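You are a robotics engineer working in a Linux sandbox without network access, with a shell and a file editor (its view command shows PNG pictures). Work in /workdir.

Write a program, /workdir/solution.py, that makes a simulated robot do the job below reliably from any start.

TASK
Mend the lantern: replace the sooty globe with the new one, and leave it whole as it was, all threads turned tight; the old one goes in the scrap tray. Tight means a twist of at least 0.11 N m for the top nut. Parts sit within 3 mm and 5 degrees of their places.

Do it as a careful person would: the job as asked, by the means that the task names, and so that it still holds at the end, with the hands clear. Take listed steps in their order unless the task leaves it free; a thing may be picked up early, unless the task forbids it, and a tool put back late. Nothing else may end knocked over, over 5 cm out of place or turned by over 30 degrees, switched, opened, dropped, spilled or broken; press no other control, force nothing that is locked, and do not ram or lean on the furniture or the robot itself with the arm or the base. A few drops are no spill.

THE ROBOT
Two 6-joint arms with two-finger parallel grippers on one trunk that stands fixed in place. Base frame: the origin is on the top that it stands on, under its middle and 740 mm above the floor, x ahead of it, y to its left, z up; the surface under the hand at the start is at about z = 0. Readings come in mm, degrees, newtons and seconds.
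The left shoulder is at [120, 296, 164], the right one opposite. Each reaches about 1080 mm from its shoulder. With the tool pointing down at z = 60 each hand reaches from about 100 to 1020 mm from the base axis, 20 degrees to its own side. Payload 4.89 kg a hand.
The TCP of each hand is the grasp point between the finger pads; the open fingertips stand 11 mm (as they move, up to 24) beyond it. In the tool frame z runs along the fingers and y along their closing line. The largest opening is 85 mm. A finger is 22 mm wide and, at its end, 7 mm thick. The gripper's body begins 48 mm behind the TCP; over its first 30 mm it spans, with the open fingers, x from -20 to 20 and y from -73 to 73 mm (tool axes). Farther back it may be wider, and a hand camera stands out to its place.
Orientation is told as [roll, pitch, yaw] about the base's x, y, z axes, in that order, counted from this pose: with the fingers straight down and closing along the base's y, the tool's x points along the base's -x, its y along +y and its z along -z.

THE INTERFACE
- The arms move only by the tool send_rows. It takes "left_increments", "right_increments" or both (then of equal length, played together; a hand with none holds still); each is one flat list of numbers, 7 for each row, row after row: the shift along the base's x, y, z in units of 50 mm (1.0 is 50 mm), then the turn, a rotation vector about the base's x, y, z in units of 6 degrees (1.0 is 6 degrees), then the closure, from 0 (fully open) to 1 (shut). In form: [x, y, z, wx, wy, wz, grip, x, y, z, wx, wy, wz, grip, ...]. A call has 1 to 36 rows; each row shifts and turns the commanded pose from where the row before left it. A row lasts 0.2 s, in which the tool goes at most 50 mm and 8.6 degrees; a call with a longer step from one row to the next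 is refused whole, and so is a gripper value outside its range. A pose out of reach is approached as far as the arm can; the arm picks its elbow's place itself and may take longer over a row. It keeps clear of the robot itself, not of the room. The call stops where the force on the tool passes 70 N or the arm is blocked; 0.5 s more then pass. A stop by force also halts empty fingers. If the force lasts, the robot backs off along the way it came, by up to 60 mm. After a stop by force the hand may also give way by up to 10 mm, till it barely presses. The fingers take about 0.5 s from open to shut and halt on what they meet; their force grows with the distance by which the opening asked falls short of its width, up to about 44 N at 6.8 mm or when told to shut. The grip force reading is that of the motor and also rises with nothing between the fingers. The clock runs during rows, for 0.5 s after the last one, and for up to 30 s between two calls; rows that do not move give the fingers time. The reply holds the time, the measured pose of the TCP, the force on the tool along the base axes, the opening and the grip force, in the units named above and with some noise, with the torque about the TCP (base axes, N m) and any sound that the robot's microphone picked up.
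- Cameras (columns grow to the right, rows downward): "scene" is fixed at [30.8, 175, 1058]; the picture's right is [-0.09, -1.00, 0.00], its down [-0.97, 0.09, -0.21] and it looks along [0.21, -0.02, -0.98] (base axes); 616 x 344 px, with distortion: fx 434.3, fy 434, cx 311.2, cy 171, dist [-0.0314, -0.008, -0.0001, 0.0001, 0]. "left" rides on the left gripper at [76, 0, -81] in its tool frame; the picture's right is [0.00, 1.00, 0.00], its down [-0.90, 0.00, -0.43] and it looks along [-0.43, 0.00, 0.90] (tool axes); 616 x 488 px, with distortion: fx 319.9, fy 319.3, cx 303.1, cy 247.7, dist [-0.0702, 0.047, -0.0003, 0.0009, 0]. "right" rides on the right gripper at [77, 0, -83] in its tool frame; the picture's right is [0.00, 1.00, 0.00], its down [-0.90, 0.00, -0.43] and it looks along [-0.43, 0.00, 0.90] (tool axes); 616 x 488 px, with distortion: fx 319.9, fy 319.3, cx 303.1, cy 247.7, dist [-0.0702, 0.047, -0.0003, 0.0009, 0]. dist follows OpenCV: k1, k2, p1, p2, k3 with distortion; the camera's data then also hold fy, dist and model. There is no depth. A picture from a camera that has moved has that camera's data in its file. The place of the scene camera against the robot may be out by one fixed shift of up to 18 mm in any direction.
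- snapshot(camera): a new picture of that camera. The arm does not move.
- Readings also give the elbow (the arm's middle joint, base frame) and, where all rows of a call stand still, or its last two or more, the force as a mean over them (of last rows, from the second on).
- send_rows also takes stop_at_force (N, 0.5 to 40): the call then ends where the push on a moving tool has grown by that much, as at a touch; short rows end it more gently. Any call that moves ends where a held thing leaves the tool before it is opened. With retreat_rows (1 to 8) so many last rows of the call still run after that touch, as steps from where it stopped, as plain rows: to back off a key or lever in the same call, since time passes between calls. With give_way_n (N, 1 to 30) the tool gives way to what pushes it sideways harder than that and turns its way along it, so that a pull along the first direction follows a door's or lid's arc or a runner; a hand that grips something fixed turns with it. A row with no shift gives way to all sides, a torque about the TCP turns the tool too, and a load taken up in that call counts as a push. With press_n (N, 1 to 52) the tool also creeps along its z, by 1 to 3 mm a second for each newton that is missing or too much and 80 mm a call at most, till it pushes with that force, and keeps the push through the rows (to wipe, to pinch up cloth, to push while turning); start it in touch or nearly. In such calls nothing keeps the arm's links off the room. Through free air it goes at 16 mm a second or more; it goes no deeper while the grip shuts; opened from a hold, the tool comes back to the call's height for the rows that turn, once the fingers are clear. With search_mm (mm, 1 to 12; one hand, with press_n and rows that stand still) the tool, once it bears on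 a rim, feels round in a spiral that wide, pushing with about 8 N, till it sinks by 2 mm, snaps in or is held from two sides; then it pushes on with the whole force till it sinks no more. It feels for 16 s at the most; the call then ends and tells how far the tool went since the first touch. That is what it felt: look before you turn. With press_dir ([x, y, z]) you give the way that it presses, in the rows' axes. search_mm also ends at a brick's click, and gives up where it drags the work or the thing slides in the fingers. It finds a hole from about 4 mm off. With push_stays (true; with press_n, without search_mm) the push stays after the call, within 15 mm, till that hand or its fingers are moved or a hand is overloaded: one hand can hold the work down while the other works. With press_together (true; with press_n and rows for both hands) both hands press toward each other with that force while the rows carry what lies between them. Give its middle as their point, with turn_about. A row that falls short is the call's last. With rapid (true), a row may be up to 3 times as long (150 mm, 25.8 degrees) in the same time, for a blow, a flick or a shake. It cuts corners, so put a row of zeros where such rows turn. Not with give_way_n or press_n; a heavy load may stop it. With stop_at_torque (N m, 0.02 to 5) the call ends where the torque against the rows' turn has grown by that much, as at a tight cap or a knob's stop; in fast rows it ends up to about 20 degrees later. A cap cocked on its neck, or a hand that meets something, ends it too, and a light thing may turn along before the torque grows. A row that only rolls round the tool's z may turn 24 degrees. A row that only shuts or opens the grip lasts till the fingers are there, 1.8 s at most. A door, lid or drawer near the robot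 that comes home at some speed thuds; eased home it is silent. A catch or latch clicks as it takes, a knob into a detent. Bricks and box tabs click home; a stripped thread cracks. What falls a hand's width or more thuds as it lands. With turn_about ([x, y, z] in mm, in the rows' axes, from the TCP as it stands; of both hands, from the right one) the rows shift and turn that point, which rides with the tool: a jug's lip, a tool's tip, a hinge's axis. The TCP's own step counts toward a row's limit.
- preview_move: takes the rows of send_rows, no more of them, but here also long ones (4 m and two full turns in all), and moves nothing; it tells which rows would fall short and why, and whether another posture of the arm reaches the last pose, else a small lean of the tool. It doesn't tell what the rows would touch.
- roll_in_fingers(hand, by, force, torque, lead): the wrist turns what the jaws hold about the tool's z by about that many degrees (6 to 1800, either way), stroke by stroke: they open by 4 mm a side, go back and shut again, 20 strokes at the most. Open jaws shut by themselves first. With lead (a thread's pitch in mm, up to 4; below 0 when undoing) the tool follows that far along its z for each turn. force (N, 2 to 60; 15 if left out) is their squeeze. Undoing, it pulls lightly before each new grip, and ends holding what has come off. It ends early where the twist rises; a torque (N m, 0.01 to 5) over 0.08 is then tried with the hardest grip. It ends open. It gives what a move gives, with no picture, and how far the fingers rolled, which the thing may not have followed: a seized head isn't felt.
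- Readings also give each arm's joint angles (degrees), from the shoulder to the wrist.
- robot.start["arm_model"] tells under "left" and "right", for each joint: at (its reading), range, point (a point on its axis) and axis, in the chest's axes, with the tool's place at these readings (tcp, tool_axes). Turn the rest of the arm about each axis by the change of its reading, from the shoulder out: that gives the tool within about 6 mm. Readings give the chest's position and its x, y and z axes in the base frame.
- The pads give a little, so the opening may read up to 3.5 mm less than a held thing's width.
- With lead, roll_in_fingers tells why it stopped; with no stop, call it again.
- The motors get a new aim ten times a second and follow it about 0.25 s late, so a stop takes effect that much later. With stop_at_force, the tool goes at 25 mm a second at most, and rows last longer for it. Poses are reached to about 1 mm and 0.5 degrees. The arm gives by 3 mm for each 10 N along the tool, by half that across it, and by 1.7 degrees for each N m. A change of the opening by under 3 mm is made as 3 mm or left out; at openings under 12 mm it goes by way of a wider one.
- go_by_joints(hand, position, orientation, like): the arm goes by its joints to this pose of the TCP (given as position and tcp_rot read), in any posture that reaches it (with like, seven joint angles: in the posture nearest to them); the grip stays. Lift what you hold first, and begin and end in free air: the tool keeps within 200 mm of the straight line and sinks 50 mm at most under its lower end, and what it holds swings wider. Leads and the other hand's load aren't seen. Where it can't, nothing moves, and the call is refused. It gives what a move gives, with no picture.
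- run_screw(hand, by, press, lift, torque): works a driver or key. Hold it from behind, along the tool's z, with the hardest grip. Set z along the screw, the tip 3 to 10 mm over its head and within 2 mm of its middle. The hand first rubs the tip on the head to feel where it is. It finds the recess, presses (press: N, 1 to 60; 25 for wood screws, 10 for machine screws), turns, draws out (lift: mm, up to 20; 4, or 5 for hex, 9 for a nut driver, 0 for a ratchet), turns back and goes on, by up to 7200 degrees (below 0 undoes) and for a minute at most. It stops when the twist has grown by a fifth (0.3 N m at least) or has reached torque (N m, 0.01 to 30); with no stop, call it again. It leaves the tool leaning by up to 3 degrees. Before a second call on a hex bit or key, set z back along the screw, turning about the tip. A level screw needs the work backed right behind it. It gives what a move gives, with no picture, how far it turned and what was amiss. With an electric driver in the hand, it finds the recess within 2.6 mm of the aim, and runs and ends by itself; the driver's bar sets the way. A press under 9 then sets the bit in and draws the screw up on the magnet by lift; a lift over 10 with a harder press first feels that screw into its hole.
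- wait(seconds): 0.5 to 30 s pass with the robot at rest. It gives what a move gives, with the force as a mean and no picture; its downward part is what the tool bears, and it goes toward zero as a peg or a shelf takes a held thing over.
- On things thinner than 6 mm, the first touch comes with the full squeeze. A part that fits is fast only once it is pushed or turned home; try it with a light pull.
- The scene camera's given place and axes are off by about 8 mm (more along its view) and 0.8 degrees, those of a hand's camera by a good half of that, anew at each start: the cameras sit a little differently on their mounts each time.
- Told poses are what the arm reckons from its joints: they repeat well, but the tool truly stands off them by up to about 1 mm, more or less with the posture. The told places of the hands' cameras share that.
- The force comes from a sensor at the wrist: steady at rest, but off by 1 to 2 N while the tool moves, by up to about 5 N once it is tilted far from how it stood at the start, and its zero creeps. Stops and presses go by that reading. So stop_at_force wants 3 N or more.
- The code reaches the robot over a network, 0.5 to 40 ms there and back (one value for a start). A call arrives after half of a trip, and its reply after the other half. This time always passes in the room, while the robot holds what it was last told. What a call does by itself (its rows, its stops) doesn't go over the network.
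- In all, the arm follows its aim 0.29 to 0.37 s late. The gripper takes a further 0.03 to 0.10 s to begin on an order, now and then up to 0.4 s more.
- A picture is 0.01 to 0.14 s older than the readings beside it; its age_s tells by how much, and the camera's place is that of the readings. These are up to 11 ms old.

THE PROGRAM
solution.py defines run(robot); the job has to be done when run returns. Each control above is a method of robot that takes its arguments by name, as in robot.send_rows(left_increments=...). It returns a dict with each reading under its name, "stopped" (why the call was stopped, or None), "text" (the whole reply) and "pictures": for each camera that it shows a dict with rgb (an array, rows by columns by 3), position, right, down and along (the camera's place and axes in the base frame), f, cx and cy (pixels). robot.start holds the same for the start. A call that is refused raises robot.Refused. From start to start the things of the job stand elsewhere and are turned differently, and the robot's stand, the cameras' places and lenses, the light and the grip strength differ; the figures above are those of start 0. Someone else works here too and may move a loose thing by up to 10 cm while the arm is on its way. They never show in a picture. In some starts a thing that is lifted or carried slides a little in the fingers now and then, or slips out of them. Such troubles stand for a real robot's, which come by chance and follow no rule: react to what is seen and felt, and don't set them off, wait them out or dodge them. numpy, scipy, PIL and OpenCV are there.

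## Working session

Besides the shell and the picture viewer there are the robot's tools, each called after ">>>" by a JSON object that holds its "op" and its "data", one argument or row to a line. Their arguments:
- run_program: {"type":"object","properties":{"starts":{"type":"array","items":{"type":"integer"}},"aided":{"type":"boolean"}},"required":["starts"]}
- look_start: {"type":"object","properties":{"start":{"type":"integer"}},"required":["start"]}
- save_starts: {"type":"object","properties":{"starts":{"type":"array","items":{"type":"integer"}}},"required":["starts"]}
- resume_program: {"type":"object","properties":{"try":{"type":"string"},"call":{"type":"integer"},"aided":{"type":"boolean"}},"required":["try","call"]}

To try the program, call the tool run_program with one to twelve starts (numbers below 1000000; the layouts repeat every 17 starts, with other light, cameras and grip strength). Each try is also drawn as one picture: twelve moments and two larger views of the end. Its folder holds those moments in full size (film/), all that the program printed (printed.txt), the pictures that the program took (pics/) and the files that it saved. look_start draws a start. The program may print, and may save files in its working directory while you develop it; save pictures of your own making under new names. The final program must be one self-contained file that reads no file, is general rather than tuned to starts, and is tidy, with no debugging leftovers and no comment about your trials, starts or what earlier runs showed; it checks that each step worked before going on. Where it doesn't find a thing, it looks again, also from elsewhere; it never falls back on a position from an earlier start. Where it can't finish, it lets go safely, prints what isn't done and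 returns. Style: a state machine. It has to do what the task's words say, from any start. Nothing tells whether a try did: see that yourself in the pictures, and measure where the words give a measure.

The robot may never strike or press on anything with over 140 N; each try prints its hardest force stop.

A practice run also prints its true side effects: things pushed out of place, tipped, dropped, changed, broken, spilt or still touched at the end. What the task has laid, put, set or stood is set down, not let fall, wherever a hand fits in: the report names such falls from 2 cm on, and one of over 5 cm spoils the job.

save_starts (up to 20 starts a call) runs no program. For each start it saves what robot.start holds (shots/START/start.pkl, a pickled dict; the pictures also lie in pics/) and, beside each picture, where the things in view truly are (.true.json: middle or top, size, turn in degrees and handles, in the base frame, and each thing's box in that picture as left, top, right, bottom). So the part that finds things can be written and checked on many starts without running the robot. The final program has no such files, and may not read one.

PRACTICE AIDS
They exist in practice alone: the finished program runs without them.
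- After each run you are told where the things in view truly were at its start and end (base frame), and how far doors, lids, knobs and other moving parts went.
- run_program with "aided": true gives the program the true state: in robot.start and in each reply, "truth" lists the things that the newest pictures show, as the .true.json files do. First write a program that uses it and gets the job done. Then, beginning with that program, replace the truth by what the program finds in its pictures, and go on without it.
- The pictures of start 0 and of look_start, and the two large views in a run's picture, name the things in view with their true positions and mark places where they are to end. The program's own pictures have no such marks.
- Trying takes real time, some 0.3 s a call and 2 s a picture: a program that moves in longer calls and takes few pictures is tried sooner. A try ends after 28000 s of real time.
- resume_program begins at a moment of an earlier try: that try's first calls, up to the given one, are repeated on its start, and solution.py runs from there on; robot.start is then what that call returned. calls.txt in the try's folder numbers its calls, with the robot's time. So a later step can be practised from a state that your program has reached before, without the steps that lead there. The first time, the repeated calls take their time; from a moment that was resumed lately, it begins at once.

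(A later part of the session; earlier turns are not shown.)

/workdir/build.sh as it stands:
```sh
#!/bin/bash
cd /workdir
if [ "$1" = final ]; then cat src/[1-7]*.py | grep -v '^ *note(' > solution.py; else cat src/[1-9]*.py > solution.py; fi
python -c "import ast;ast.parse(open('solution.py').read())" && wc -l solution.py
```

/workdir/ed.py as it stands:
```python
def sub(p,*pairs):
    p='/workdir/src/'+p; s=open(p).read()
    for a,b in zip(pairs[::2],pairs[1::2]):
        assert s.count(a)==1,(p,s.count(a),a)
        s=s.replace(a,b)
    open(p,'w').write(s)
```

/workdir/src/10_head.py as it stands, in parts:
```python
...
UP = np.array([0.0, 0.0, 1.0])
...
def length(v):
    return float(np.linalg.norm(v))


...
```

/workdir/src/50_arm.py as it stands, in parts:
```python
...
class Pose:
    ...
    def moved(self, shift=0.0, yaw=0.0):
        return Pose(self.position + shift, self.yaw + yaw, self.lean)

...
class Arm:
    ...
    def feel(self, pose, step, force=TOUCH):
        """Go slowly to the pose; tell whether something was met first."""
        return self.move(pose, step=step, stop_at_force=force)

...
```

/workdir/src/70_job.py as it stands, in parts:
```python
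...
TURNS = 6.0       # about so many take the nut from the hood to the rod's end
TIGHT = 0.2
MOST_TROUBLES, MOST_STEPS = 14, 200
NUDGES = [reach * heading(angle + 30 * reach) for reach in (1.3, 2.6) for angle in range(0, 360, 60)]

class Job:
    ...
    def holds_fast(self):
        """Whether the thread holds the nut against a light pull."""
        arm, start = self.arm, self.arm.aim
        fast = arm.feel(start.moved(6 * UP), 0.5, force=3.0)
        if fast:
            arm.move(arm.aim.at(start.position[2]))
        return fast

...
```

>>> {"op": "run_program", "data": {
  "starts": [46,47],
  "aided": true
}}

```text
start 46: the program ran to its end; ended at 74 s after 58 calls; force stops 0; side effects: none; picture: runs/027_start46/film.png
truly, at the start (base frame, mm): lantern tank middle [206.0, 155.0, 97.0], turned -168.0 degrees; new globe middle [181.0, -94.0, 35.0], turned 15.0 degrees; lantern hood middle [206.0, 155.0, 165.0], turned -168.0 degrees; top nut middle [206.0, 155.0, 194.0], turned -168.0 degrees; sooty globe middle [206.0, 155.0, 119.0], turned -168.0 degrees; scrap tray top [445.0, 403.0, 4.0], turned -135.0 degrees
truly, at the end (base frame, mm): lantern tank middle [208.0, 155.0, 97.0], turned -169.0 degrees; new globe middle [181.0, -94.0, 35.0], turned 15.0 degrees; lantern hood middle [208.0, 155.0, 165.0], turned -169.0 degrees; top nut middle [208.0, 155.0, 194.0], turned -169.0 degrees; sooty globe middle [208.0, 155.0, 119.0], turned -169.0 degrees; scrap tray top [445.0, 403.0, 4.0], turned -135.0 degrees; scrap tray middle [445.0, 403.0, 13.0], turned -135.0 degrees
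open [ 0.3  0.  -0.1]
[(0, (0.2), (-0.3)), (0.5, (0.2), (-0.2)), (1, (0.1), (-0.8)), (1.5, (0.1), (-1.2)), (2, (0.3), (-3.5)), (2.5, (0.3), (-4.4)), (3, (2.0), (-7.6)), (4, (3.0), (-10.3)), (6, (5.0), (-10.5)), (0, (0.2), (-7.8))]
3.0 True 0.0 -2.9
3.0 True 0.3 -1.5
4.0 True 0.4 -1.4
4.0 True 0.0 -1.1
59 calls 166 s

start 47: the program ran to its end; ended at 71 s after 58 calls; force stops 0; side effects: none; picture: runs/027_start47/film.png
truly, at the start (base frame, mm): lantern tank middle [287.0, 135.0, 97.0], turned -73.0 degrees; new globe middle [49.0, 114.0, 35.0], turned -126.0 degrees; lantern hood middle [287.0, 135.0, 165.0], turned -73.0 degrees; top nut middle [287.0, 135.0, 194.0], turned -73.0 degrees; scrap tray top [445.0, 403.0, 4.0], turned -135.0 degrees; lantern leaflet middle [679.0, 149.0, 133.0], turned -134.0 degrees; scrap tray middle [445.0, 403.0, 13.0], turned -135.0 degrees
truly, at the end (base frame, mm): lantern tank middle [289.0, 133.0, 97.0], turned -74.0 degrees; new globe middle [49.0, 114.0, 35.0], turned -126.0 degrees; lantern hood middle [289.0, 133.0, 165.0], turned -74.0 degrees; top nut middle [289.0, 133.0, 194.0], turned -74.0 degrees; scrap tray middle [445.0, 403.0, 13.0], turned -135.0 degrees; lantern leaflet middle [679.0, 149.0, 133.0], turned -134.0 degrees
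open [-0.2  0.3  0.1]
[(0, (0.0), (0.2)), (0.5, (0.0), (0.4)), (1, (0.0), (0.4)), (1.5, (0.0), (0.0)), (2, (0.0), (-3.0)), (2.5, (1.4), (-7.0)), (3, (1.5), (-6.9)), (4, (3.3), (-10.7)), (6, (5.2), (-10.4)), (0, (0.4), (-4.0))]
3.0 True 0.2 -1.0
3.0 True 0.3 -0.8
4.0 True 0.3 -1.5
4.0 True 0.4 -2.5
59 calls 150 s
```

```bash
cd /workdir && cat > /tmp/e.py <<'EOF'
from ed import sub
sub('70_job.py',
'''        """Whether the thread holds the nut against a light pull."""
        arm, start = self.arm, self.arm.aim
        fast = arm.feel(start.moved(6 * UP), 0.5, force=3.0)
''','''        """Whether the thread holds the nut against a light pull, over and above the push that is let off."""
        arm, start = self.arm, self.arm.aim
        fast = arm.feel(start.moved(7 * UP), 0.5, force=length(arm.force) + PULL) or arm.force[2] < -PULL - 2
''',
'''TIGHT = 0.2
''','''TIGHT = 0.2
PULL = 3.5        # well under the lantern's weight
''')
EOF
python /tmp/e.py; ./build.sh; for s in 53 56; do grep -n -B7 -A3 "no room round" runs/026_start$s/log.txt | cut -c1-210; done; grep -c "thread/line_up/travel\|thread/draw_clear" runs/02[56]*/log.txt | grep -v ":1$"
```

```text
1816 solution.py
317-234 take/close_in/look SNAP left tank[300.0, -59.0, 97.0]y-124t0 new[299.0, -60.0, 119.0]y56t0 hood[300.0, -59.0, 165.0]y-127t0 nut[485.0, 75.0, 10.0]y135t0 soo[231.0, 199.0, 39.0]y-102t0 tray[230.0, 200.0,
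318-      * fit follow v1 1 12 [425.87  64.07   0.  ] d [0. 0. 0.] lean [0. 0.] sup 0.00
319-      * fit follow v1 1 12 [485.92  73.55   0.  ] d [ 0.05 -0.52  0.  ] lean [0. 0.] sup 0.60
320-236 383.5 take/close_in/overlook/travel/rise/move l x9  [425.7, 64.1, 319.9] [0.1, 0.4, 120.2] F[0.9, -0.6, -0.6] T0.0 g85.2/0.1 
321-237 385.2 take/close_in/overlook/travel/go/move l x5  [458.8, 122.1, 319.7] [0.1, 0.4, 120.2] F[0.5, 0.0, 0.1] T0.01 g85.2/0.0 
322-238 take/close_in/overlook/look SNAP left tank[300.0, -59.0, 97.0]y-124t0 new[299.0, -60.0, 119.0]y56t0 hood[300.0, -59.0, 165.0]y-127t0 nut[485.0, 75.0, 10.0]y135t0 soo[231.0, 199.0, 39.0]y-102t0 tray[230.
323-      * fit follow v1 1 12 [486.28  73.49   0.  ] d [ 0.36 -0.06  0.  ] lean [0. 0.] sup 0.97
324:      * PRINT take: there is no room round the top nut any more
325-239 390.2 survey/look_round/use/travel/go/move l x21  [369.3, 439.6, 398.9] [-0.2, 0.3, 0.0] F[0.7, 0.1, -0.5] T0.0 g85.2/0.1 
326-241 392.4 survey/look_round/travel/go/move r x7  [329.5, -300.7, 400.6] [-0.1, 30.2, 0.6] F[0.2, 0.9, 0.3] T0.06 g84.8/0.0 
327-242 survey/look_round/look SNAP right tank[300.0, -59.0, 97.0]y-124t0 new[299.0, -60.0, 119.0]y56t0 hood[300.0, -59.0, 165.0]y-127t0 nut[485.0, 75.0, 10.0]y135t0 soo[231.0, 199.0, 39.0]y-102t0
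260-      * fit follow v1 1 12 [284.57  -2.73   0.  ] d [0. 0. 0.] lean [0. 0.] sup 0.00
261-      * fit follow v1 1 12 [322.45  56.77   0.  ] d [3.88 5.5  0.  ] lean [0. 0.] sup 0.38
262-      * fit follow v1 1 12 [325.91  67.29   0.  ] d [-4.66 -5.98  0.  ] lean [0. 0.] sup 0.30
263-193 319.2 take/close_in/overlook/travel/rise/move l x9  [285.3, -3.0, 319.6] [0.0, -0.1, 105.2] F[0.5, -0.3, 0.4] T-0.01 g84.8/0.1 
264-194 321.1 take/close_in/overlook/travel/go/move l x6  [309.2, 110.1, 319.7] [-0.1, 0.0, 105.2] F[0.0, -0.3, 0.5] T0.01 g84.8/0.1 
265-195 take/close_in/overlook/look SNAP left tank[337.0, 167.0, 97.0]y-168t0 new[337.0, 167.0, 119.0]y-84t0 hood[336.0, 166.0, 165.0]y179t0 nut[324.0, 71.0, 10.0]y31t0 soo[448.0, 402.0, 39.0]y-167t0 tray[445.0
266-      * fit follow v1 1 12 [323.97  69.54   0.  ] d [ 1.52 12.76  0.  ] lean [0. 0.] sup 1.00
267:      * PRINT take: there is no room round the top nut any more
268-196 325.4 survey/look_round/use/travel/go/move l x18  [371.2, 440.0, 399.4] [-0.2, -0.2, 0.2] F[0.8, -0.4, 0.5] T-0.01 g84.8/0.0 
269-198 327.4 survey/look_round/travel/go/move r x7  [329.5, -300.6, 400.9] [-0.2, 30.0, -0.2] F[1.2, -0.5, 0.3] T-0.08 g85.1/0.1 
270-199 survey/look_round/look SNAP right tank[337.0, 167.0, 97.0]y-168t0 new[337.0, 167.0, 119.0]y-84t0 hood[336.0, 166.0, 165.0]y179t0 nut[324.0, 71.0, 10.0]y31t0 tray[445.0, 403.0, 13.0]y-135t0
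runs/026_start57/log.txt:2
```

```bash
cd /workdir && grep " thread/" runs/026_start57/log.txt | grep -v PREVIEW | sed 's/thread\///; s/{.*}//; s/stopped in row \([0-9]*\).*: the \([a-z]* [a-z]*\).*/STOP \1 \2/; s/SNAP.*nut/SNAP nut/' | cut -c1-150; echo;  grep -h " thread/feel\|thread/stroke" runs/026_*/log.txt | sed 's/thread\///; s/{.*}//; s/stopped in row \([0-9]*\).*: the \([a-z]* [a-z]*\).*/STOP \1 \2/' | awk '{print $3,$8,$12,$13,$14,$15}' | paste - - 
```

```text
207 353.9 line_up/travel/go/move l x36  [175.2, 12.9, 233.8] [0.3, 0.3, 94.0] F[-0.4, -0.2, 0.1] T0.0 g24.4/21.6 
208 354.8 line_up/travel/go/move l x1  [175.3, 12.8, 234.0] [0.3, 0.3, 94.0] F[-0.2, -0.2, 0.0] T0.0 g24.4/21.5 
209 line_up/look_past_load/look SNAP nut[175.0, 13.0, 216.0]y80t0 soo[305.0, 264.0, 39.0]y-126t0 tray[304.0, 262.0, 13.0]y-135t0
210 356.0 line_up/settle/move l x2  [175.3, 12.8, 227.6] [0.3, 0.3, 94.0] F[0.2, -0.8, -0.1] T0.0 g24.4/21.6 
211 357.0 line_up/settle/move l x2  [176.5, 12.1, 226.2] [0.3, 0.3, 94.0] F[-0.3, -0.4, -0.3] T0.0 g24.4/21.4 
212 358.1 line_up/settle/move l x2  [176.8, 12.0, 227.3] [0.3, 0.3, 94.0] F[-0.2, -0.3, -0.4] T0.0 g24.4/21.3 
213 359.1 settle/move l x2  [176.8, 12.0, 227.2] [0.3, 0.3, 94.0] F[-0.2, -0.3, -0.2] T-0.01 g24.4/21.2 
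214 360.2 settle/move l x2  [175.8, 11.6, 227.0] [0.3, 0.3, 94.0] F[-0.3, -0.3, -0.2] T0.0 g24.4/21.5 
215 361.2 settle/move l x2  [175.5, 12.7, 226.7] [0.3, 0.3, 94.0] F[-0.1, -0.3, -0.1] T-0.02 g24.4/21.4 
216 363.8 feel/move l x17  [176.7, 12.6, 218.0] [0.3, 0.3, 94.0] F[0.4, -0.6, 0.8] T0.01 g24.4/21.4 STOP 10 force on
217 369.7 stroke/move l x26  [176.8, 12.6, 216.9] [0.2, 0.0, 154.1] F[0.2, 0.0, 3.5] T0.01 g24.4/21.5 
218 371.5 holds_fast/feel/move l x14  [176.8, 12.6, 216.9] [0.1, 0.0, 154.1] F[-0.3, -0.1, -0.1] T-0.02 g24.4/21.4 STOP 6 force on
219 372.5 holds_fast/move l x2  [176.8, 12.6, 216.9] [0.1, 0.0, 154.1] F[-0.2, 0.0, 0.2] T-0.03 g24.4/21.7 
220 374.0 release/let_go/grip/move l x2  [176.8, 12.6, 216.9] [0.1, 0.0, 154.1] F[-0.3, -0.4, -0.1] T0.0 g84.7/0.0 
221 375.0 go/move l x2  [175.6, 13.1, 245.1] [0.1, 0.0, 154.1] F[0.0, -0.6, 0.2] T-0.03 g84.7/0.1 

feel/move 217.6] F[2.0, -1.0, -1.2] T0.01	stroke/move 216.6] F[-2.3, -2.5, 4.3] T0.0
feel/move 216.9] F[0.3, -0.6, 0.4] T-0.01	stroke/move 215.7] F[3.7, 0.7, 2.8] T0.0
feel/move 221.6] F[0.3, -0.5, 0.4] T0.0	stroke/move 220.2] F[3.8, 3.0, 2.9] T0.01
feel/move 216.7] F[-0.4, 0.4, 1.0] T-0.03	stroke/move 215.9] F[-1.1, 4.7, 5.6] T0.0
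feel/move 219.5] F[-1.1, -0.6, 0.9] T0.03	stroke/move 216.1] F[1.9, 1.1, 2.9] T0.04
feel/move 216.4] F[-2.5, 0.3, 0.2] T0.02	stroke/move 215.5] F[-2.3, 0.3, 2.9] T0.03
feel/move 217.1] F[-2.0, -0.5, 0.2] T0.01	stroke/move 216.5] F[-3.3, -0.5, 3.4] T0.01
feel/move 220.3] F[-0.1, -0.3, -0.2] T0.01	stroke/move 217.2] F[3.1, -2.4, 3.7] T0.02
feel/move 217.4] F[-0.8, 1.6, -0.4] T0.01	stroke/move 216.5] F[2.9, 2.0, 3.0] T0.01
feel/move 216.8] F[-1.1, 0.1, 1.2] T-0.01	stroke/move 215.7] F[-0.7, 0.1, 4.4] T0.01
feel/move 218.6] F[1.1, 0.6, 0.5] T0.02	stroke/move 215.2] F[1.2, 2.3, 1.0] T0.0
feel/move 218.0] F[0.4, -0.6, 0.8] T0.01	stroke/move 216.9] F[0.2, 0.0, 3.5] T0.01
```

```bash
cd /workdir && ls && cat build.sh && wc -l src/*.py && ls runs | tail -5
```

```text
ba.py
body.py
build.sh
build1.sh
buildx.sh
cam0.py
dev.py
ed.py
exp1.py
exp_drop.py
exp_one.py
lg.py
lib0.py
mont.py
offl.py
pics
runs
shots
solution.py
src
src_015
start0
t1.py
t10.py
t11.py
t2.py
t3.py
t4.py
t5.py
t6.py
t7.py
t8.py
t9.py
tab2.py
tabulate.py
#!/bin/bash
cd /workdir
if [ "$1" = final ]; then cat src/[1-7]*.py | grep -v '^ *note(' > solution.py; else cat src/[1-9]*.py > solution.py; fi
python -c "import ast;ast.parse(open('solution.py').read())" && wc -l solution.py
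   58 src/10_head.py
   70 src/20_shapes.py
  286 src/30_vision.py
  129 src/40_search.py
  279 src/50_arm.py
  254 src/60_bench.py
  683 src/70_job.py
   57 src/90_dev.py
 1816 total
026_start55
026_start56
026_start57
027_start46
027_start47
```

```bash
cd /workdir && cat src/70_job.py
```

```text
# ---------------------------------------------------------------------------------------------
# The job

class State(Enum):
    SURVEY = auto()
    SEEK = auto()
    PLAN = auto()
    UNSCREW = auto()
    TAKE = auto()
    PARK = auto()
    SCRAP = auto()
    SEAT = auto()
    THREAD = auto()
    RUN_DOWN = auto()
    TIGHTEN = auto()
    INSPECT = auto()
    RECOVER = auto()
    GIVE_UP = auto()
    DONE = auto()


SURVEYS = [  # rounds of looks: (arm, x, y, backward lean of the tool)
    [(1, 330, -300, 30), (0, 330, 140, 30), (0, 400, 380, 20), (1, 400, -60, 20)],
    [(1, 330, -200, 0), (0, 300, 220, 0), (0, 330, 470, 30), (1, 330, 20, 30)]]
HOVER = 245.0     # height of the TCP at which the open hand clears the lantern
PITCH = 1.0
TURNS = 6.0       # about so many take the nut from the hood to the rod's end
TIGHT = 0.2
PULL = 3.5        # well under the lantern's weight
MOST_TROUBLES, MOST_STEPS = 14, 200
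NUDGES = [reach * heading(angle + 30 * reach) for reach in (1.3, 2.6) for angle in range(0, 360, 60)]


class Job:
    """The state machine.  Each state's method does one step, checks it and names the next state."""

    def __init__(self, robot):
        self.robot = robot
        self.bench = Bench()
        self.arms = [Arm(robot, side, self.bench.headroom) for side in ("left", "right")]
        self.arm, self.part = self.arms[0], None
        self.turns_up = 0.0   # how far the nut is undone
        self.tight = False
        self.unsure = False   # something has gone wrong since the last survey
        self.troubles = 0

    def run(self):
        state = State.SURVEY
        for _ in range(MOST_STEPS):
            try:
                state = getattr(self, state.name.lower())()
            except (Trouble, self.robot.Refused) as trouble:
                print(f"{state.name.lower()}: {trouble}")
                self.troubles += 1
                state = State.RECOVER if self.troubles <= MOST_TROUBLES else State.GIVE_UP
            if state is State.DONE:
                return
        self.give_up()

    # States

    def survey(self):
        """Look over the whole table and find everything that stands on it."""
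        bench, views, first = self.bench, [], self.bench.bare is None
        for looks in SURVEYS:
            views += self.look_round(looks)
            missing = [thing for thing in bench.that_are(Where.TABLE)
                       if thing.axes is not None or not bench.search(thing, views)]
            tray_found = bench.search_tray(views)
            if bench.tank not in missing and (not first or tray_found and not missing):
                for part in missing:
                    part.where = Where.LOST
                if not bench.that_are(Where.LOST):
                    bench.map_table(views)
                self.unsure = False
                return State.PLAN
        raise Trouble("not found: " + (", ".join(thing.name for thing in missing) or "scrap tray"))

    def seek(self):
        """Find a part that has gone astray, on the rod or on the table, and how it has come to rest."""
        bench = self.bench
        part = self.part = bench.that_are(Where.LOST)[0]
        last = part.place
        if apart(last, bench.tank.place) < 80 and self.find_at(part, bench.tank.place, Where.ROD):
            return State.PLAN
        if apart(last, bench.tank.place) >= 80 and self.find_at(part, last, Where.TABLE):
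            return State.PLAN
        views, tried = [], []
        for looks in SURVEYS:
            views += self.look_round(looks)
            for place in bench.glimpses(part, views, WORK_AREA)[:3]:
                if all(apart(place, other) > 40 for other in tried):
                    tried.append(place)
                    if self.find_at(part, place, Where.TABLE):
                        return State.PLAN
        if self.find_at(part, bench.tank.place, Where.ROD):
            return State.PLAN
        part.place = last
        raise Trouble(f"the {part.name} is nowhere to be seen")

    def plan(self):
        """Choose what to do next."""
        bench, arm = self.bench, self.arm
        if arm.load:
            goal = bench.goal(self.part)
            if self.unsure or goal is None or arm.hold is not self.part.holds[0] or not self.stance(arm, goal):
                return State.PARK
            return {bench.old: State.SCRAP, bench.nut: State.THREAD}.get(self.part, State.SEAT)
        if self.unsure:
            return State.SURVEY
        if bench.that_are(Where.LOST):
            return State.SEEK
        if not bench.undone():
            return State.INSPECT if self.tight else State.RUN_DOWN
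        self.part = bench.next_part()
        return State.UNSCREW if self.part is bench.nut and self.part.where is Where.LANTERN else State.TAKE

    def unscrew(self):
        """Break the nut loose and turn it, stroke by stroke, until it lifts off."""
        arm, low, high = self.reach_for_nut(undoing=True)
        self.clasp(FIRM)
        self.tight, free = False, arm.twist
        arm.move(arm.aim, press_n=12)
        arm.move(arm.aim.moved(yaw=60), angle=4, press_n=12)
        if abs(arm.twist - free) > 0.12:
            raise Trouble("the nut does not come loose")
        self.turns_up += 60 / 360
        self.clasp(SQUEEZE)
        while self.turns_up < TURNS + 4:
            stopped = self.stroke(high, 12, 0.1)
            if (stopped or self.turns_up > TURNS - 0.5) and not self.holds_fast():
                self.turns_up = TURNS
                self.lift()
                return State.PLAN
            self.regrip(low)
        self.turns_up = TURNS
        raise Trouble("the nut does not come off")

    def take(self):
        """Pick the part up from wherever it is."""
        bench, part = self.bench, self.part
        grasp = self.choose_grasp(part)
        if grasp is None and part is bench.old and bench.in_tray(bench.body(part).middle(), 20):
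            part.where = Where.TRAY
            return State.PLAN
        if grasp is None:
            raise Trouble(f"no hand can get at the {part.name}")
        self.close_in(grasp)
        self.clasp(SQUEEZE if self.arm.hold.width > 6 else FIRM)
        self.lift()
        return State.PLAN

    def park(self):
        """Stand the part on a bare spot, leaning the hand over if the part is held askew."""
        arm, bench, goal = self.arm, self.bench, self.bench.goal(self.part)
        relay = goal is not None and arm.hold is self.part.holds[0] and not self.stance(arm, goal)
        spots = bench.free_spots(self.part, self.arms if relay else [arm], self.arms)
        for lean in (80, 75, 70, 60, 50, 40, 0):
            for spot in spots:
                poses = [arm.pose_for(spot, arm.bearing(spot) + roll, lean) for roll in range(-150, 151, 30)]
                poses = [pose for pose in poses if self.over_ground(arm, pose, 0) > -1]
                if not poses:
                    break
                pose = self.choose(arm, poses, least=15, prefer=arm.roll(arm.aim))
                if pose:
                    self.set_down(spot, pose.yaw, Where.TABLE, lean)
                    return State.PLAN
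        raise Trouble(f"there is no room for the {self.part.name}")

    def scrap(self):
        """Stand the sooty globe in the middle of the tray."""
        arm, bench = self.arm, self.bench
        for _ in range(4):
            yaw = self.work_yaw(arm, bench.goal(self.part))
            arm.travel(arm.pose_for(at_height(bench.tray, TRAY_SIZE[2] + 15), yaw))
            if bench.sight_tray(self.look_past_load()) < 15:
                self.set_down(at_height(bench.tray, TRAY_FLOOR), yaw, Where.TRAY)
                return State.PLAN
        raise Trouble("the tray does not stay put")

    def seat(self):
        """Lower the new globe or the hood over the rod and onto its seat."""
        arm, part = self.arm, self.part
        self.line_up(self.work_yaw(arm, self.bench.goal(part), [self.bench.tank]))
        self.slide_down()
        self.release(Where.LANTERN)
        arm.go(arm.aim.at(HOVER))
        self.check_seated(part)
        return State.PLAN

    def thread(self):
        """Start the nut on the rod."""
        arm, nut = self.arm, self.part
        low, high = self.sweep(arm, self.bench.goal(nut), [self.bench.tank])
        for nudge in (0.0, 1.5, -1.5):   # the fingers centre the nut only along their closing line
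            self.line_up(high)
            arm.settle(arm.aim.moved(nudge * arm.aim.axes()[:, 0]))
            self.turns_up = TURNS
            if arm.feel(arm.aim.moved((nut.seat - arm.carried().foot[2]) * UP), 1.0):
                self.stroke(low, 12, 0.08)
                if self.holds_fast():
                    self.release(Where.LANTERN)
                    arm.go(arm.aim.at(HOVER))
                    return State.RUN_DOWN
            self.draw_clear()
        raise Trouble("the nut does not catch the thread")

    def run_down(self):
        """Turn the nut, stroke by stroke, until it meets the hood."""
        arm, low, high = self.reach_for_nut(undoing=False)
        self.clasp(SQUEEZE)
        jams = 0
        while self.turns_up > -4 and jams < 2:
            near_end = self.turns_up - (high - low) / 360 < 0.7
            stopped = self.stroke(low, 6 if near_end else 12, 0.08)
            if stopped and self.turns_up < 1.5:
                self.turns_up = 0.0
                arm.let_go()
                arm.go(arm.aim.at(HOVER))
                return State.TIGHTEN
            jams = jams + 1 if stopped else 0
            self.regrip(high)
        print("run_down: the nut does not run as it should")
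        self.troubles += 1
        self.turns_up = TURNS - 1
        arm.let_go()
        arm.go(arm.aim.at(HOVER))
        return State.UNSCREW

    def tighten(self):
        """Turn the nut on in small steps, bearing down on the lantern, till the twist is enough."""
        arm, low, _ = self.reach_for_nut(undoing=False)
        free = arm.twist
        self.clasp(FIRM)
        arm.move(arm.aim, press_n=12)
        while arm.aim.yaw > low and not self.tight:
            step = 3 if arm.twist - free > 0.06 else 8
            arm.move(arm.aim.moved(yaw=-step), angle=2, press_n=12)
            self.tight = arm.twist - free > TIGHT
        arm.let_go()
        arm.go(arm.aim.at(HOVER))
        if not self.tight:
            raise Trouble("the nut is not tight yet")
        return State.INSPECT

    def inspect(self):
        """See that the lantern is whole and the sooty globe in the tray, and take the hands away."""
        bench = self.bench
        arm = self.arm_over(bench.tank.place, HOVER)
        self.overlook(bench.tank.place)
        arm.go(Pose(at_height(bench.tank.place, HOVER), arm.aim.yaw))
        for part in (bench.hood, bench.nut):
            self.check_seated(part)
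        self.arm_over(bench.tray, CRUISE)
        view = self.overlook(bench.tray)
        bench.sight_tray(view)
        bench.sight(bench.old, view)
        if not bench.in_tray(bench.body(bench.old).middle(), 20):
            bench.old.where = Where.LOST
            raise Trouble("the sooty globe is not in the tray")
        for arm in self.arms:
            arm.travel(arm.home)
        print("The lantern is mended.")
        return State.DONE

    def recover(self):
        """Get the hand clear after a step that went wrong; it keeps what it still holds."""
        arm = self.arm
        self.unsure = True
        if arm.load and arm.has_hold():
            self.draw_clear()
            return State.PLAN
        if arm.load:
            self.lose(arm.carried().spot())
        arm.let_go()
        if length(arm.aim.lean) > 35:
            arm.move(arm.aim.backed(55))
        arm.rise()
        arm.grip(OPEN)
        return State.PLAN

    def give_up(self):
        """Stand down whatever is held, take the hands away and say what is left to do."""
        steps = [self.recover] + ([self.park] if self.arm.load else [])
        for step in steps + [self.arm.let_go] + [lambda arm=arm: arm.travel(arm.home) for arm in self.arms]:
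            try:
                step()
            except (Trouble, self.robot.Refused) as trouble:
                print(f"give_up: {trouble}")
        undone = [f"the {part.name} is not in its place" for part in self.bench.undone()]
        undone += [] if self.tight else ["the top nut is not known to be tight"]
        print("Not done: " + "; ".join(undone or ["the last check"]) + ".")
        return State.DONE

    # Planning

    def use(self, arm):
        """Clear the way for this arm."""
        for other in self.arms:
            if other is not arm:
                other.travel(other.home)
        self.arm = arm
        return arm

    def choose(self, arm, poses, but=(), least=-np.inf, prefer=0.0, gap=OPEN, costs=0.0):
        """Of the poses that the arm reaches, the one with most room round the hand; None if there is none."""
        rooms = np.array([min(self.bench.clearance(arm.balls(pose, gap), but), 40.0) for pose in poses])
        costs = costs - rooms + [0.01 * abs(arm.roll(pose) - prefer) for pose in poses]
        tried = []
        for index in np.argsort(costs):
            if rooms[index] >= least and all(poses[index].angle_to(other) > 40 for other in tried):
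                if arm.can_reach(poses[index]):
                    note("choose", poses[index].yaw, poses[index].lean, "room", rooms[index])
                    return poses[index]
                tried.append(poses[index])
        return None

    def stance(self, arm, place, but=()):
        """The best pose with the tool straight down and the TCP at this place; None if it is out of reach."""
        poses = [Pose(place, arm.bearing(place) + roll) for roll in range(-150, 151, 15)]
        return self.choose(arm, poses, but, prefer=arm.roll(arm.aim) if arm.load else 0.0)

    def work_yaw(self, arm, place, but=()):
        pose = self.stance(arm, place, but)
        if pose is None:
            raise Trouble(f"the {arm.side} hand cannot get there")
        return pose.yaw

    def arm_over(self, place, z):
        """Put to use an arm that gets to this height over the place."""
        for arm in self.arms:
            if self.stance(self.use(arm), at_height(place, z)):
                return arm
        raise Trouble("no hand can get there")

    def sweep(self, arm, place, but):
        """The widest range of yaws through which the hand can roll at this place."""
        poses = {roll: Pose(place, arm.bearing(place) + roll) for roll in range(-150, 151, 30)}
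        clear = {roll: self.bench.clearance(arm.balls(pose), but) > 5 for roll, pose in poses.items()}
        for width in (300, 240, 180, 120):
            for low in sorted(range(-150, 151 - width, 30), key=lambda low: abs(low + width / 2)):
                ends = poses[low], poses[low + width]
                if all(clear[roll] for roll in range(low, low + width + 1, 30)) and arm.can_reach(*ends):
                    return ends[0].yaw, ends[1].yaw
        raise Trouble(f"the {arm.side} hand has no room to turn")
< truncated lines 346-384 >
...ound(self, looks):
        views = []
        for index, x, y, lean in looks:
            arm = self.use(self.arms[index])
            pose = Pose(np.array([x, y, 400.0]), 0.0, np.array([0.0, lean, 0.0]))
            if arm.can_reach(pose):
                arm.travel(pose)
                views.append(arm.look())
        return views

    def vantage(self, place, z):
        """The point at height z over the place, or beside it where the mast or the arm's base is too near."""
        for centre, least in ((MAST[1], 190), (self.arm.base, 235)):
            offset = at_height(place, 0) - at_height(centre, 0)
            place = place + unit(offset) * max(least - length(offset), 0)
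        return at_height(place, z)

    def overlook(self, place, yaw=None, z=CRUISE):
        """A view from straight over the place."""
        arm, place = self.arm, self.vantage(place, z)
        over = Pose(place, self.work_yaw(arm, place) if yaw is None else yaw)
        ahead = over.moved(55 * heading(over.yaw))
        arm.travel(ahead if arm.can_reach(ahead) else over)
        arm.grip(OPEN)
        return arm.look()

    def look_past_load(self):
        """See how the part sits in the fingers; the view that is given back is blind to it."""
        arm = self.arm
        view = arm.look()
        doubt = [0.2, 0.2, 5.0, 0.15, 0.15] if arm.hold is NUT_HOLDS[0] else [1.0, 1.0, 5.0, 1.0, 1.0]
        known = arm.carried()
        fits = [fit(replace(known, foot=known.foot - slide * UP), [view], np.array(doubt), (20, 14, 9, 5, 3, 2))
                for slide in (0, 8, 16)]
        body = max(fits, key=lambda body: body.support - 0.005 * length(body.foot - known.foot))
        if body.support > LIKELY:
            arm.carry(body)
        view = view.without([arm.carried()])
        self.bench.glance(view, self.part)
        return view

    def find_at(self, part, place, where):
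        """Look closely whether the lost part is about this place; tell whether it is."""
        bench = self.bench
        if not any(self.stance(self.use(arm), self.vantage(place, z)) for z in (100, CRUISE) for arm in self.arms):
            return False
        self.calibrate(bench.tank)
        view = self.overlook(place)
        part.where = where
        try:
            places = [place] if where is Where.ROD else bench.glimpses(part, [view], area_round(place, 160))[:2]
            self.examine(part, view, [guess for place in places for guess in bench.guesses(part, place)])
        except Trouble:
            part.where = Where.LOST
        return part.where is where

    def calibrate(self, *things):
        """Have the arm learn how its camera sits, if it has not yet, by the first thing in its reach."""
        arm = self.arm
        for thing in things:
            if not arm.calibrated and self.stance(arm, at_height(thing.place, HOVER)):
                view, known = self.overlook(thing.place, z=400), self.bench.body(thing)
                found = candidates(view, known.stack, area_round(thing.place, 200)) if thing.axes is None else []
                self.examine(thing, view, [known] + [replace(known, foot=place) for place, _ in found])

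    def examine(self, thing, view, guesses):
        """Settle which guess at the thing is right, by views all round it.

        The first time that an arm does so, it also learns how its camera truly sits on the hand.
        """
        arm, bench = self.arm, self.bench
        views = [bench.alone(thing, view)]
        starts = try_guesses(guesses, views[0])
        if not starts:
            raise Trouble(f"the {thing.name} is not there")
        views += [bench.alone(thing, view) for view in self.circle(thing, starts[0])]
        results = []
        for start in starts[:6]:
            if arm.calibrated:
                body = fit(start, views, resting(start), (12, 9, 6, 4, 3, 2, 2))
                propped = fit(start, views, ANY_WAY, (9, 6, 4, 3, 2, 2))
                propped.support -= 0.0 if thing.where is Where.ROD else 0.08
                body = max(body, propped, key=lambda body: body.support)
            else:
                arm.mount[:] = 0
                body = fit(start, views[:1], resting(start), (12, 9, 6, 4, 2), True)
                body = fit(body, views, resting(start), (20, 15, 12, 8, 5, 3, 2, 2), True)
            if thing is bench.nut and wrong_way_up(body, views):
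                body.support /= 2
            results.append((body, arm.mount.copy()))
        body, arm.mount[:] = max(results, key=lambda result: result[0].support)
        singles = [fit(body, [view], spans=(3, 2)) for view in views]
        astray = any(single.support > LIKELY and apart(single.foot, body.foot) > 1.5 for single in singles)
        if astray or body.support < (0.45 if thing.where is Where.ROD else 0.55):
            arm.mount *= arm.calibrated
            raise Trouble(f"the views of the {thing.name} do not agree")
        arm.calibrated = True
        thing.place, thing.axes = body.foot, body.axes if body.tilt() > 4 else None
        if thing.axes is None:
            thing.place = at_height(body.middle(), body.foot[2])
        note("EXAMINED", thing.name, thing.where, body.middle(), body.tilt(), body.axes[:, 2], body.support, arm.mount)

    def circle(self, thing, body):
        """Three views from close over the body, with the hand turned a different way for each."""
        arm, but = self.arm, self.bench.together(thing)
        for z in (HOVER if self.bench.tank in but else body.top() + 90, HOVER, CRUISE):
            place = self.vantage(body.middle(), z)
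            try:
                low, high = self.sweep(arm, place, but)
            except Trouble:
                continue
            middle, spread, views = (low + high) / 2, min((high - low) / 2, 120), []
            arm.travel(Pose(place, middle))
            for yaw in (middle, middle + spread, middle - spread):
                arm.go(Pose(place, yaw), angle=22)
                views.append(arm.look())
            return views
        raise Trouble(f"there is no room to look round the {thing.name}")

    def check_seated(self, part):
        view = self.arm.look()
        self.bench.sight(self.bench.tank, view)
        seat = self.bench.body(part)
        body = fit(seat, [view], np.full(5, 3.0))
        top = body.foot + part.shape.height * body.axes[:, 2]
        note("seated", part.name, top - seat.foot - part.shape.height * UP, body.tilt(), body.support)
        if body.support < LIKELY or apart(top, seat.foot) > 3 or abs(top[2] - seat.top()) > 4 or body.tilt() > 5:
            self.part = part
            self.lose(seat.foot)
            raise Trouble(f"the {part.name} does not sit as it should")

    # Handling

    def lose(self, place):
        self.part.where, self.part.place, self.arm.load = Where.LOST, place, None
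        self.tight = self.tight and self.part is self.bench.old

    def close_in(self, grasp):
        """Bring the open fingers round the part, looking again at each stage."""
        arm, bench, part = self.arm, self.bench, self.part
        thing, foot = bench.bearer(part), bench.body(part).foot
        self.calibrate(bench.tank, thing)
        top = max(bench.body(other).top() for other in bench.together(part) if other.where is not Where.LANTERN)
        lead = (top + 14 - grasp.position[2]) / -grasp.axes()[2, 2] + fingertip(arm.hold.opening())
        for _ in range(5):
            if apart(arm.aim.position, bench.body(part).middle()) > 15 or arm.aim.position[2] > top + 100:
                view = self.overlook(bench.body(part).middle(), grasp.yaw)
                bench.glance(view, thing)
                if bench.sight(thing, view) > 25:
                    continue
            grasp, foot = grasp.moved(bench.body(part).foot - foot), bench.body(part).foot
            if bench.clearance(arm.balls(grasp, arm.hold.opening()), bench.together(part)) < -5:
                raise Trouble(f"there is no room round the {part.name} any more")
            close = apart(arm.aim.position, grasp.backed(lead).position) < 15 and length(grasp.lean) < 1
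            (arm.go if close else arm.travel)(grasp.backed(lead))
            if bench.sight(thing, arm.look()) > 4:
                continue
            grasp, foot = grasp.moved(bench.body(part).foot - foot), bench.body(part).foot
            arm.asked_gap = arm.hold.opening()
            arm.go(grasp.backed(lead))
            if not arm.feel(grasp, 4.0) and (arm.hold.way or bench.sight(thing, arm.look()) < 2):
                arm.settle(grasp.moved(bench.body(part).foot - foot))
                return
            arm.asked_gap = OPEN if arm.hold.way == 0 else arm.asked_gap
            arm.go(grasp.backed(lead))
        raise Trouble(f"the fingers do not get round the {part.name}")

    def clasp(self, squeeze):
        self.arm.grip(self.arm.hold.width - squeeze)
        if not self.arm.has_hold():
            self.lose(self.bench.body(self.part).spot())
            raise Trouble(f"the fingers have missed the {self.part.name}")

    def lift(self):
        """Draw the part up till it is clear of whatever it stood on."""
        arm, part, start = self.arm, self.part, self.arm.aim
        body, where = self.bench.body(part), part.where
        if where is Where.LANTERN:
            body.foot[2] = arm.pose.position[2] - part.grip()
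        arm.carry(body)
        part.where = Where.HAND
        try:
            self.draw_clear()
        except Trouble:
            if arm.has_hold():
                arm.feel(start, 4.0)
                arm.load, part.where = None, where
                if part is self.bench.nut and where is Where.ROD:
                    part.where, self.turns_up = Where.LANTERN, min(self.turns_up, TURNS - 1)
            raise
        self.look_past_load()

    def draw_clear(self):
        arm, body = self.arm, self.arm.carried()
        threaded = apart(body.middle(), self.bench.tank.place) < 45 and body.bottom() > 70
        rise = ROD_TOP + 5 - body.bottom() if threaded else 12
        if rise > 0 and arm.feel(arm.aim.moved(rise * UP), 4.0, force=4.5):
            raise Trouble(f"the {self.part.name} does not come free")

    def release(self, where):
        self.part.place, self.part.axes, self.part.where = self.arm.carried().foot, None, where
        self.arm.let_go()

    def set_down(self, spot, yaw, where, lean=90.0):
        """Lower the part onto the spot, let it go and see that it stands."""
        arm, part = self.arm, self.part
        if where is Where.TABLE:
            arm.travel(arm.pose_for(spot + 27 * UP, yaw, lean))
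            self.look_past_load()
        arm.go(arm.pose_for(spot + 12 * UP, yaw, lean), step=10)
        met = arm.feel(arm.aim.moved(-30 * UP), 1.5)
        body = arm.carried()
        if met and body.bottom() > spot[2] + 8 and arm.hold.way == 0:
            self.bench.bare[self.bench.chart.distances(spot) < 30] = False
            raise Trouble(f"the {part.name} does not find its footing")
        self.release(where)
        if self.unsure or arm.hold is not part.holds[0] or not met:
            self.lose(spot)
        arm.go(arm.aim.backed(55), step=10 if part.where is Where.LOST else 40)
        if part.where is where:
            part.place[2] = spot[2]
            self.bench.sight(part, arm.look())

    def line_up(self, yaw):
        """Hold the part upright just over the end of the rod."""
        arm, tank = self.arm, self.bench.tank
        arm.travel(arm.pose_for(at_height(tank.place, ROD_TOP + 12), yaw))
        for _ in range(5):
            shift = self.bench.sight(tank, self.look_past_load())
            if shift > 15:
                arm.travel(arm.pose_for(at_height(tank.place, ROD_TOP + 12), yaw))
                continue
            arm.settle(arm.pose_for(at_height(tank.place, ROD_TOP + 6), yaw))
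            if shift < 1.5:
                return
        raise Trouble("the lantern does not stay put")

    def slide_down(self):
        """Lower the part to its seat, trying a little to each side where it catches."""
        arm, line, seat = self.arm, self.arm.aim, self.part.seat
        for attempt, nudge in enumerate([0] * 3 + NUDGES):
            seated = arm.aim.moved((seat - arm.carried().foot[2]) * UP)
            met = self.part is self.bench.new and arm.aim.distance_to(seated) > 20 and arm.feel(seated.backed(12), 5.0)
            met = met or arm.feel(seated.backed(-6), 1.5)
            note("slide", self.part.name, met, arm.carried().foot[2] - seat, arm.force)
            if met and arm.carried().foot[2] < seat + 3:
                return
            push = arm.force
            arm.move(arm.aim.moved(4 * UP))
            push = at_height(push - arm.force, 0)
            if attempt == 0:
                self.look_past_load()
            if attempt < 3:
                nudge = arm.aim.position - line.position + unit(push) * min(2 * length(push), 1.2)
            arm.move(line.moved(nudge).at(arm.aim.position[2]))
        if self.part is self.bench.hood:   # the globe under it may be at fault
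            self.bench.new.where, self.bench.new.place = Where.LOST, self.bench.tank.place
        raise Trouble(f"the {self.part.name} does not go down to its seat")

    # Turning the nut

    def nut_grasp(self, yaw):
        nut = self.bench.nut
        z = nut.seat + PITCH * np.clip(self.turns_up, 0, TURNS) + nut.grip()
        return Pose(at_height(self.bench.tank.place, z), yaw)

    def reach_for_nut(self, undoing):
        """Get the fingers round the nut, ready for a stroke; tell the arm and its range of yaws."""
        self.part, place = self.bench.nut, self.nut_grasp(0).position
        arm = self.arm_over(place, place[2])
        arm.hold = self.part.holds[0]
        low, high = self.sweep(arm, place, [self.bench.tank])
        self.close_in(self.nut_grasp(low if undoing else high))
        return arm, low, high

    def stroke(self, yaw, pace, twist):
        """Turn the nut with a light press till the hand is at this yaw; tell whether it stuck before."""
        arm, start = self.arm, self.arm.aim.yaw
        stopped = arm.move(arm.aim.moved(yaw=yaw - start), angle=pace, press_n=4, stop_at_torque=twist)
        self.turns_up += (arm.aim.yaw - start) / 360
        return stopped

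    def holds_fast(self):
        """Whether the thread holds the nut against a light pull, over and above the push that is let off."""
        arm, start = self.arm, self.arm.aim
        fast = arm.feel(start.moved(7 * UP), 0.5, force=length(arm.force) + PULL) or arm.force[2] < -PULL - 2
        if fast:
            arm.move(arm.aim.at(start.position[2]))
        return fast

    def regrip(self, yaw):
        """Let the nut go, roll the hand back and take the nut again."""
        arm = self.arm
        arm.grip(60.0)
        arm.go(replace(arm.aim, yaw=yaw), self.nut_grasp(yaw), angle=22)
        self.clasp(SQUEEZE)


def run(robot):
    Job(robot).run()
```

```bash
cd /workdir && ls -la runs/027_start46 runs/027_start47 && cat runs/027_start46/printed.txt runs/027_start47/printed.txt && ls -la src solution.py && grep -c "length(arm.force) + PULL" solution.py; sed -n 340,388p src/70_job.py
```

```text
runs/027_start46:
total 1640
drwxr-xr-x  4 agent agent    4096 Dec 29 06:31 .
drwxr-xr-x 84 agent agent    4096 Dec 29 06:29 ..
-rw-r--r--  1 agent agent    1164 Jan  1  1970 calls.txt
drwxr-xr-x  2 agent agent    4096 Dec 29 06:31 film
-rw-r--r--  1 agent agent 1385501 Jan  1  1970 film.png
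-rw-r--r--  1 agent agent  160684 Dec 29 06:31 log.pkl
-rw-r--r--  1 agent agent   10486 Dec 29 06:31 log.txt
drwxr-xr-x  2 agent agent    4096 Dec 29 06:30 pics
-rw-r--r--  1 agent agent     318 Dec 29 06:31 printed.txt
-rw-r--r--  1 agent agent   86558 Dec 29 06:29 solution.py

runs/027_start47:
total 1776
drwxr-xr-x  4 agent agent    4096 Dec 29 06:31 .
drwxr-xr-x 84 agent agent    4096 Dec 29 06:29 ..
-rw-r--r--  1 agent agent    1165 Jan  1  1970 calls.txt
drwxr-xr-x  2 agent agent    4096 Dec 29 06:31 film
-rw-r--r--  1 agent agent 1520063 Jan  1  1970 film.png
-rw-r--r--  1 agent agent  167640 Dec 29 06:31 log.pkl
-rw-r--r--  1 agent agent   10439 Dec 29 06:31 log.txt
drwxr-xr-x  2 agent agent    4096 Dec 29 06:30 pics
-rw-r--r--  1 agent agent     314 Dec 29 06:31 printed.txt
-rw-r--r--  1 agent agent   86558 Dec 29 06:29 solution.py
open [ 0.3  0.  -0.1]
[(0, (0.2), (-0.3)), (0.5, (0.2), (-0.2)), (1, (0.1), (-0.8)), (1.5, (0.1), (-1.2)), (2, (0.3), (-3.5)), (2.5, (0.3), (-4.4)), (3, (2.0), (-7.6)), (4, (3.0), (-10.3)), (6, (5.0), (-10.5)), (0, (0.2), (-7.8))]
3.0 True 0.0 -2.9
3.0 True 0.3 -1.5
4.0 True 0.4 -1.4
4.0 True 0.0 -1.1
59 calls 166 s
open [-0.2  0.3  0.1]
[(0, (0.0), (0.2)), (0.5, (0.0), (0.4)), (1, (0.0), (0.4)), (1.5, (0.0), (0.0)), (2, (0.0), (-3.0)), (2.5, (1.4), (-7.0)), (3, (1.5), (-6.9)), (4, (3.3), (-10.7)), (6, (5.2), (-10.4)), (0, (0.4), (-4.0))]
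3.0 True 0.2 -1.0
3.0 True 0.3 -0.8
4.0 True 0.3 -1.5
4.0 True 0.4 -2.5
59 calls 150 s
-rw-r--r-- 1 agent agent 86004 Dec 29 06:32 solution.py

src:
total 108
drwxr-xr-x 2 agent agent  4096 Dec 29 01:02 .
drwxr-xr-x 8 agent agent  4096 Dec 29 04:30 ..
-rw-r--r-- 1 agent agent  1596 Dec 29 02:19 10_head.py
-rw-r--r-- 1 agent agent  3290 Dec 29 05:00 20_shapes.py
-rw-r--r-- 1 agent agent 14014 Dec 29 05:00 30_vision.py
-rw-r--r-- 1 agent agent  6035 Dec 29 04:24 40_search.py
-rw-r--r-- 1 agent agent 13009 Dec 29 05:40 50_arm.py
-rw-r--r-- 1 agent agent 12938 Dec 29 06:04 60_bench.py
-rw-r--r-- 1 agent agent 31838 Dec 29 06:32 70_job.py
-rw-r--r-- 1 agent agent  3284 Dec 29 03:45 90_dev.py
1
        for width in (300, 240, 180, 120):
            for low in sorted(range(-150, 151 - width, 30), key=lambda low: abs(low + width / 2)):
                ends = poses[low], poses[low + width]
                if all(clear[roll] for roll in range(low, low + width + 1, 30)) and arm.can_reach(*ends):
                    return ends[0].yaw, ends[1].yaw
        raise Trouble(f"the {arm.side} hand has no room to turn")

    @staticmethod
    def over_ground(arm, pose, ground):
        """How far the hand, open or shut on its part, stays over a level surface."""
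        balls = np.vstack([arm.balls(pose, gap) for gap in (arm.hold.width, arm.hold.opening())])
        return float((balls[:, 2] - balls[:, 3]).min() - ground)

    def choose_grasp(self, part):
        """Put to use an arm and a hold for the part, best one that gets it to its goal; tell the pose."""
        goal, able = self.bench.goal(part), None
        for hold in part.holds:
            for arm in self.arms:
                pose = self.grasp_pose(arm, hold, part)
                if pose and (goal is None or hold.way or self.stance(arm, goal, [self.bench.tank])):
                    return pose
                able = able or (arm if pose else None)
            if able:
                return self.grasp_pose(able, hold, part)
        return None

    def grasp_pose(self, arm, hold, part):
        body, poses, costs = self.bench.body(part), [], []
        arm.hold = hold
        for position, axes in hold.frames(body):
            pose = Pose.of(position, axes, arm.bearing(position))
            if axes[2, 2] < -0.5 and abs(arm.roll(pose)) < 168:
                lack = max(1.5 - self.over_ground(arm, pose, body.bottom()), 0)
                if lack < 4:
                    poses.append(pose.moved(lack * UP))
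                    camera_below = axes[:, 0] @ body.axes[:, 2] < -0.2   # once the part is stood up
                    costs.append(length(pose.lean) / 2 + 5 * lack + 40 * camera_below)
        if not poses:
            return None
        prefer = 150.0 if part is self.bench.nut and hold.way == 0 else 0.0
        return self.choose(self.use(arm), poses, self.bench.together(part), 0, prefer, hold.opening(), np.array(costs))

    # Looking

    def look_round(self, looks):
        views = []
        for index, x, y, lean in looks:
            arm = self.use(self.arms[index])
            pose = Pose(np.array([x, y, 400.0]), 0.0, np.array([0.0, lean, 0.0]))
```

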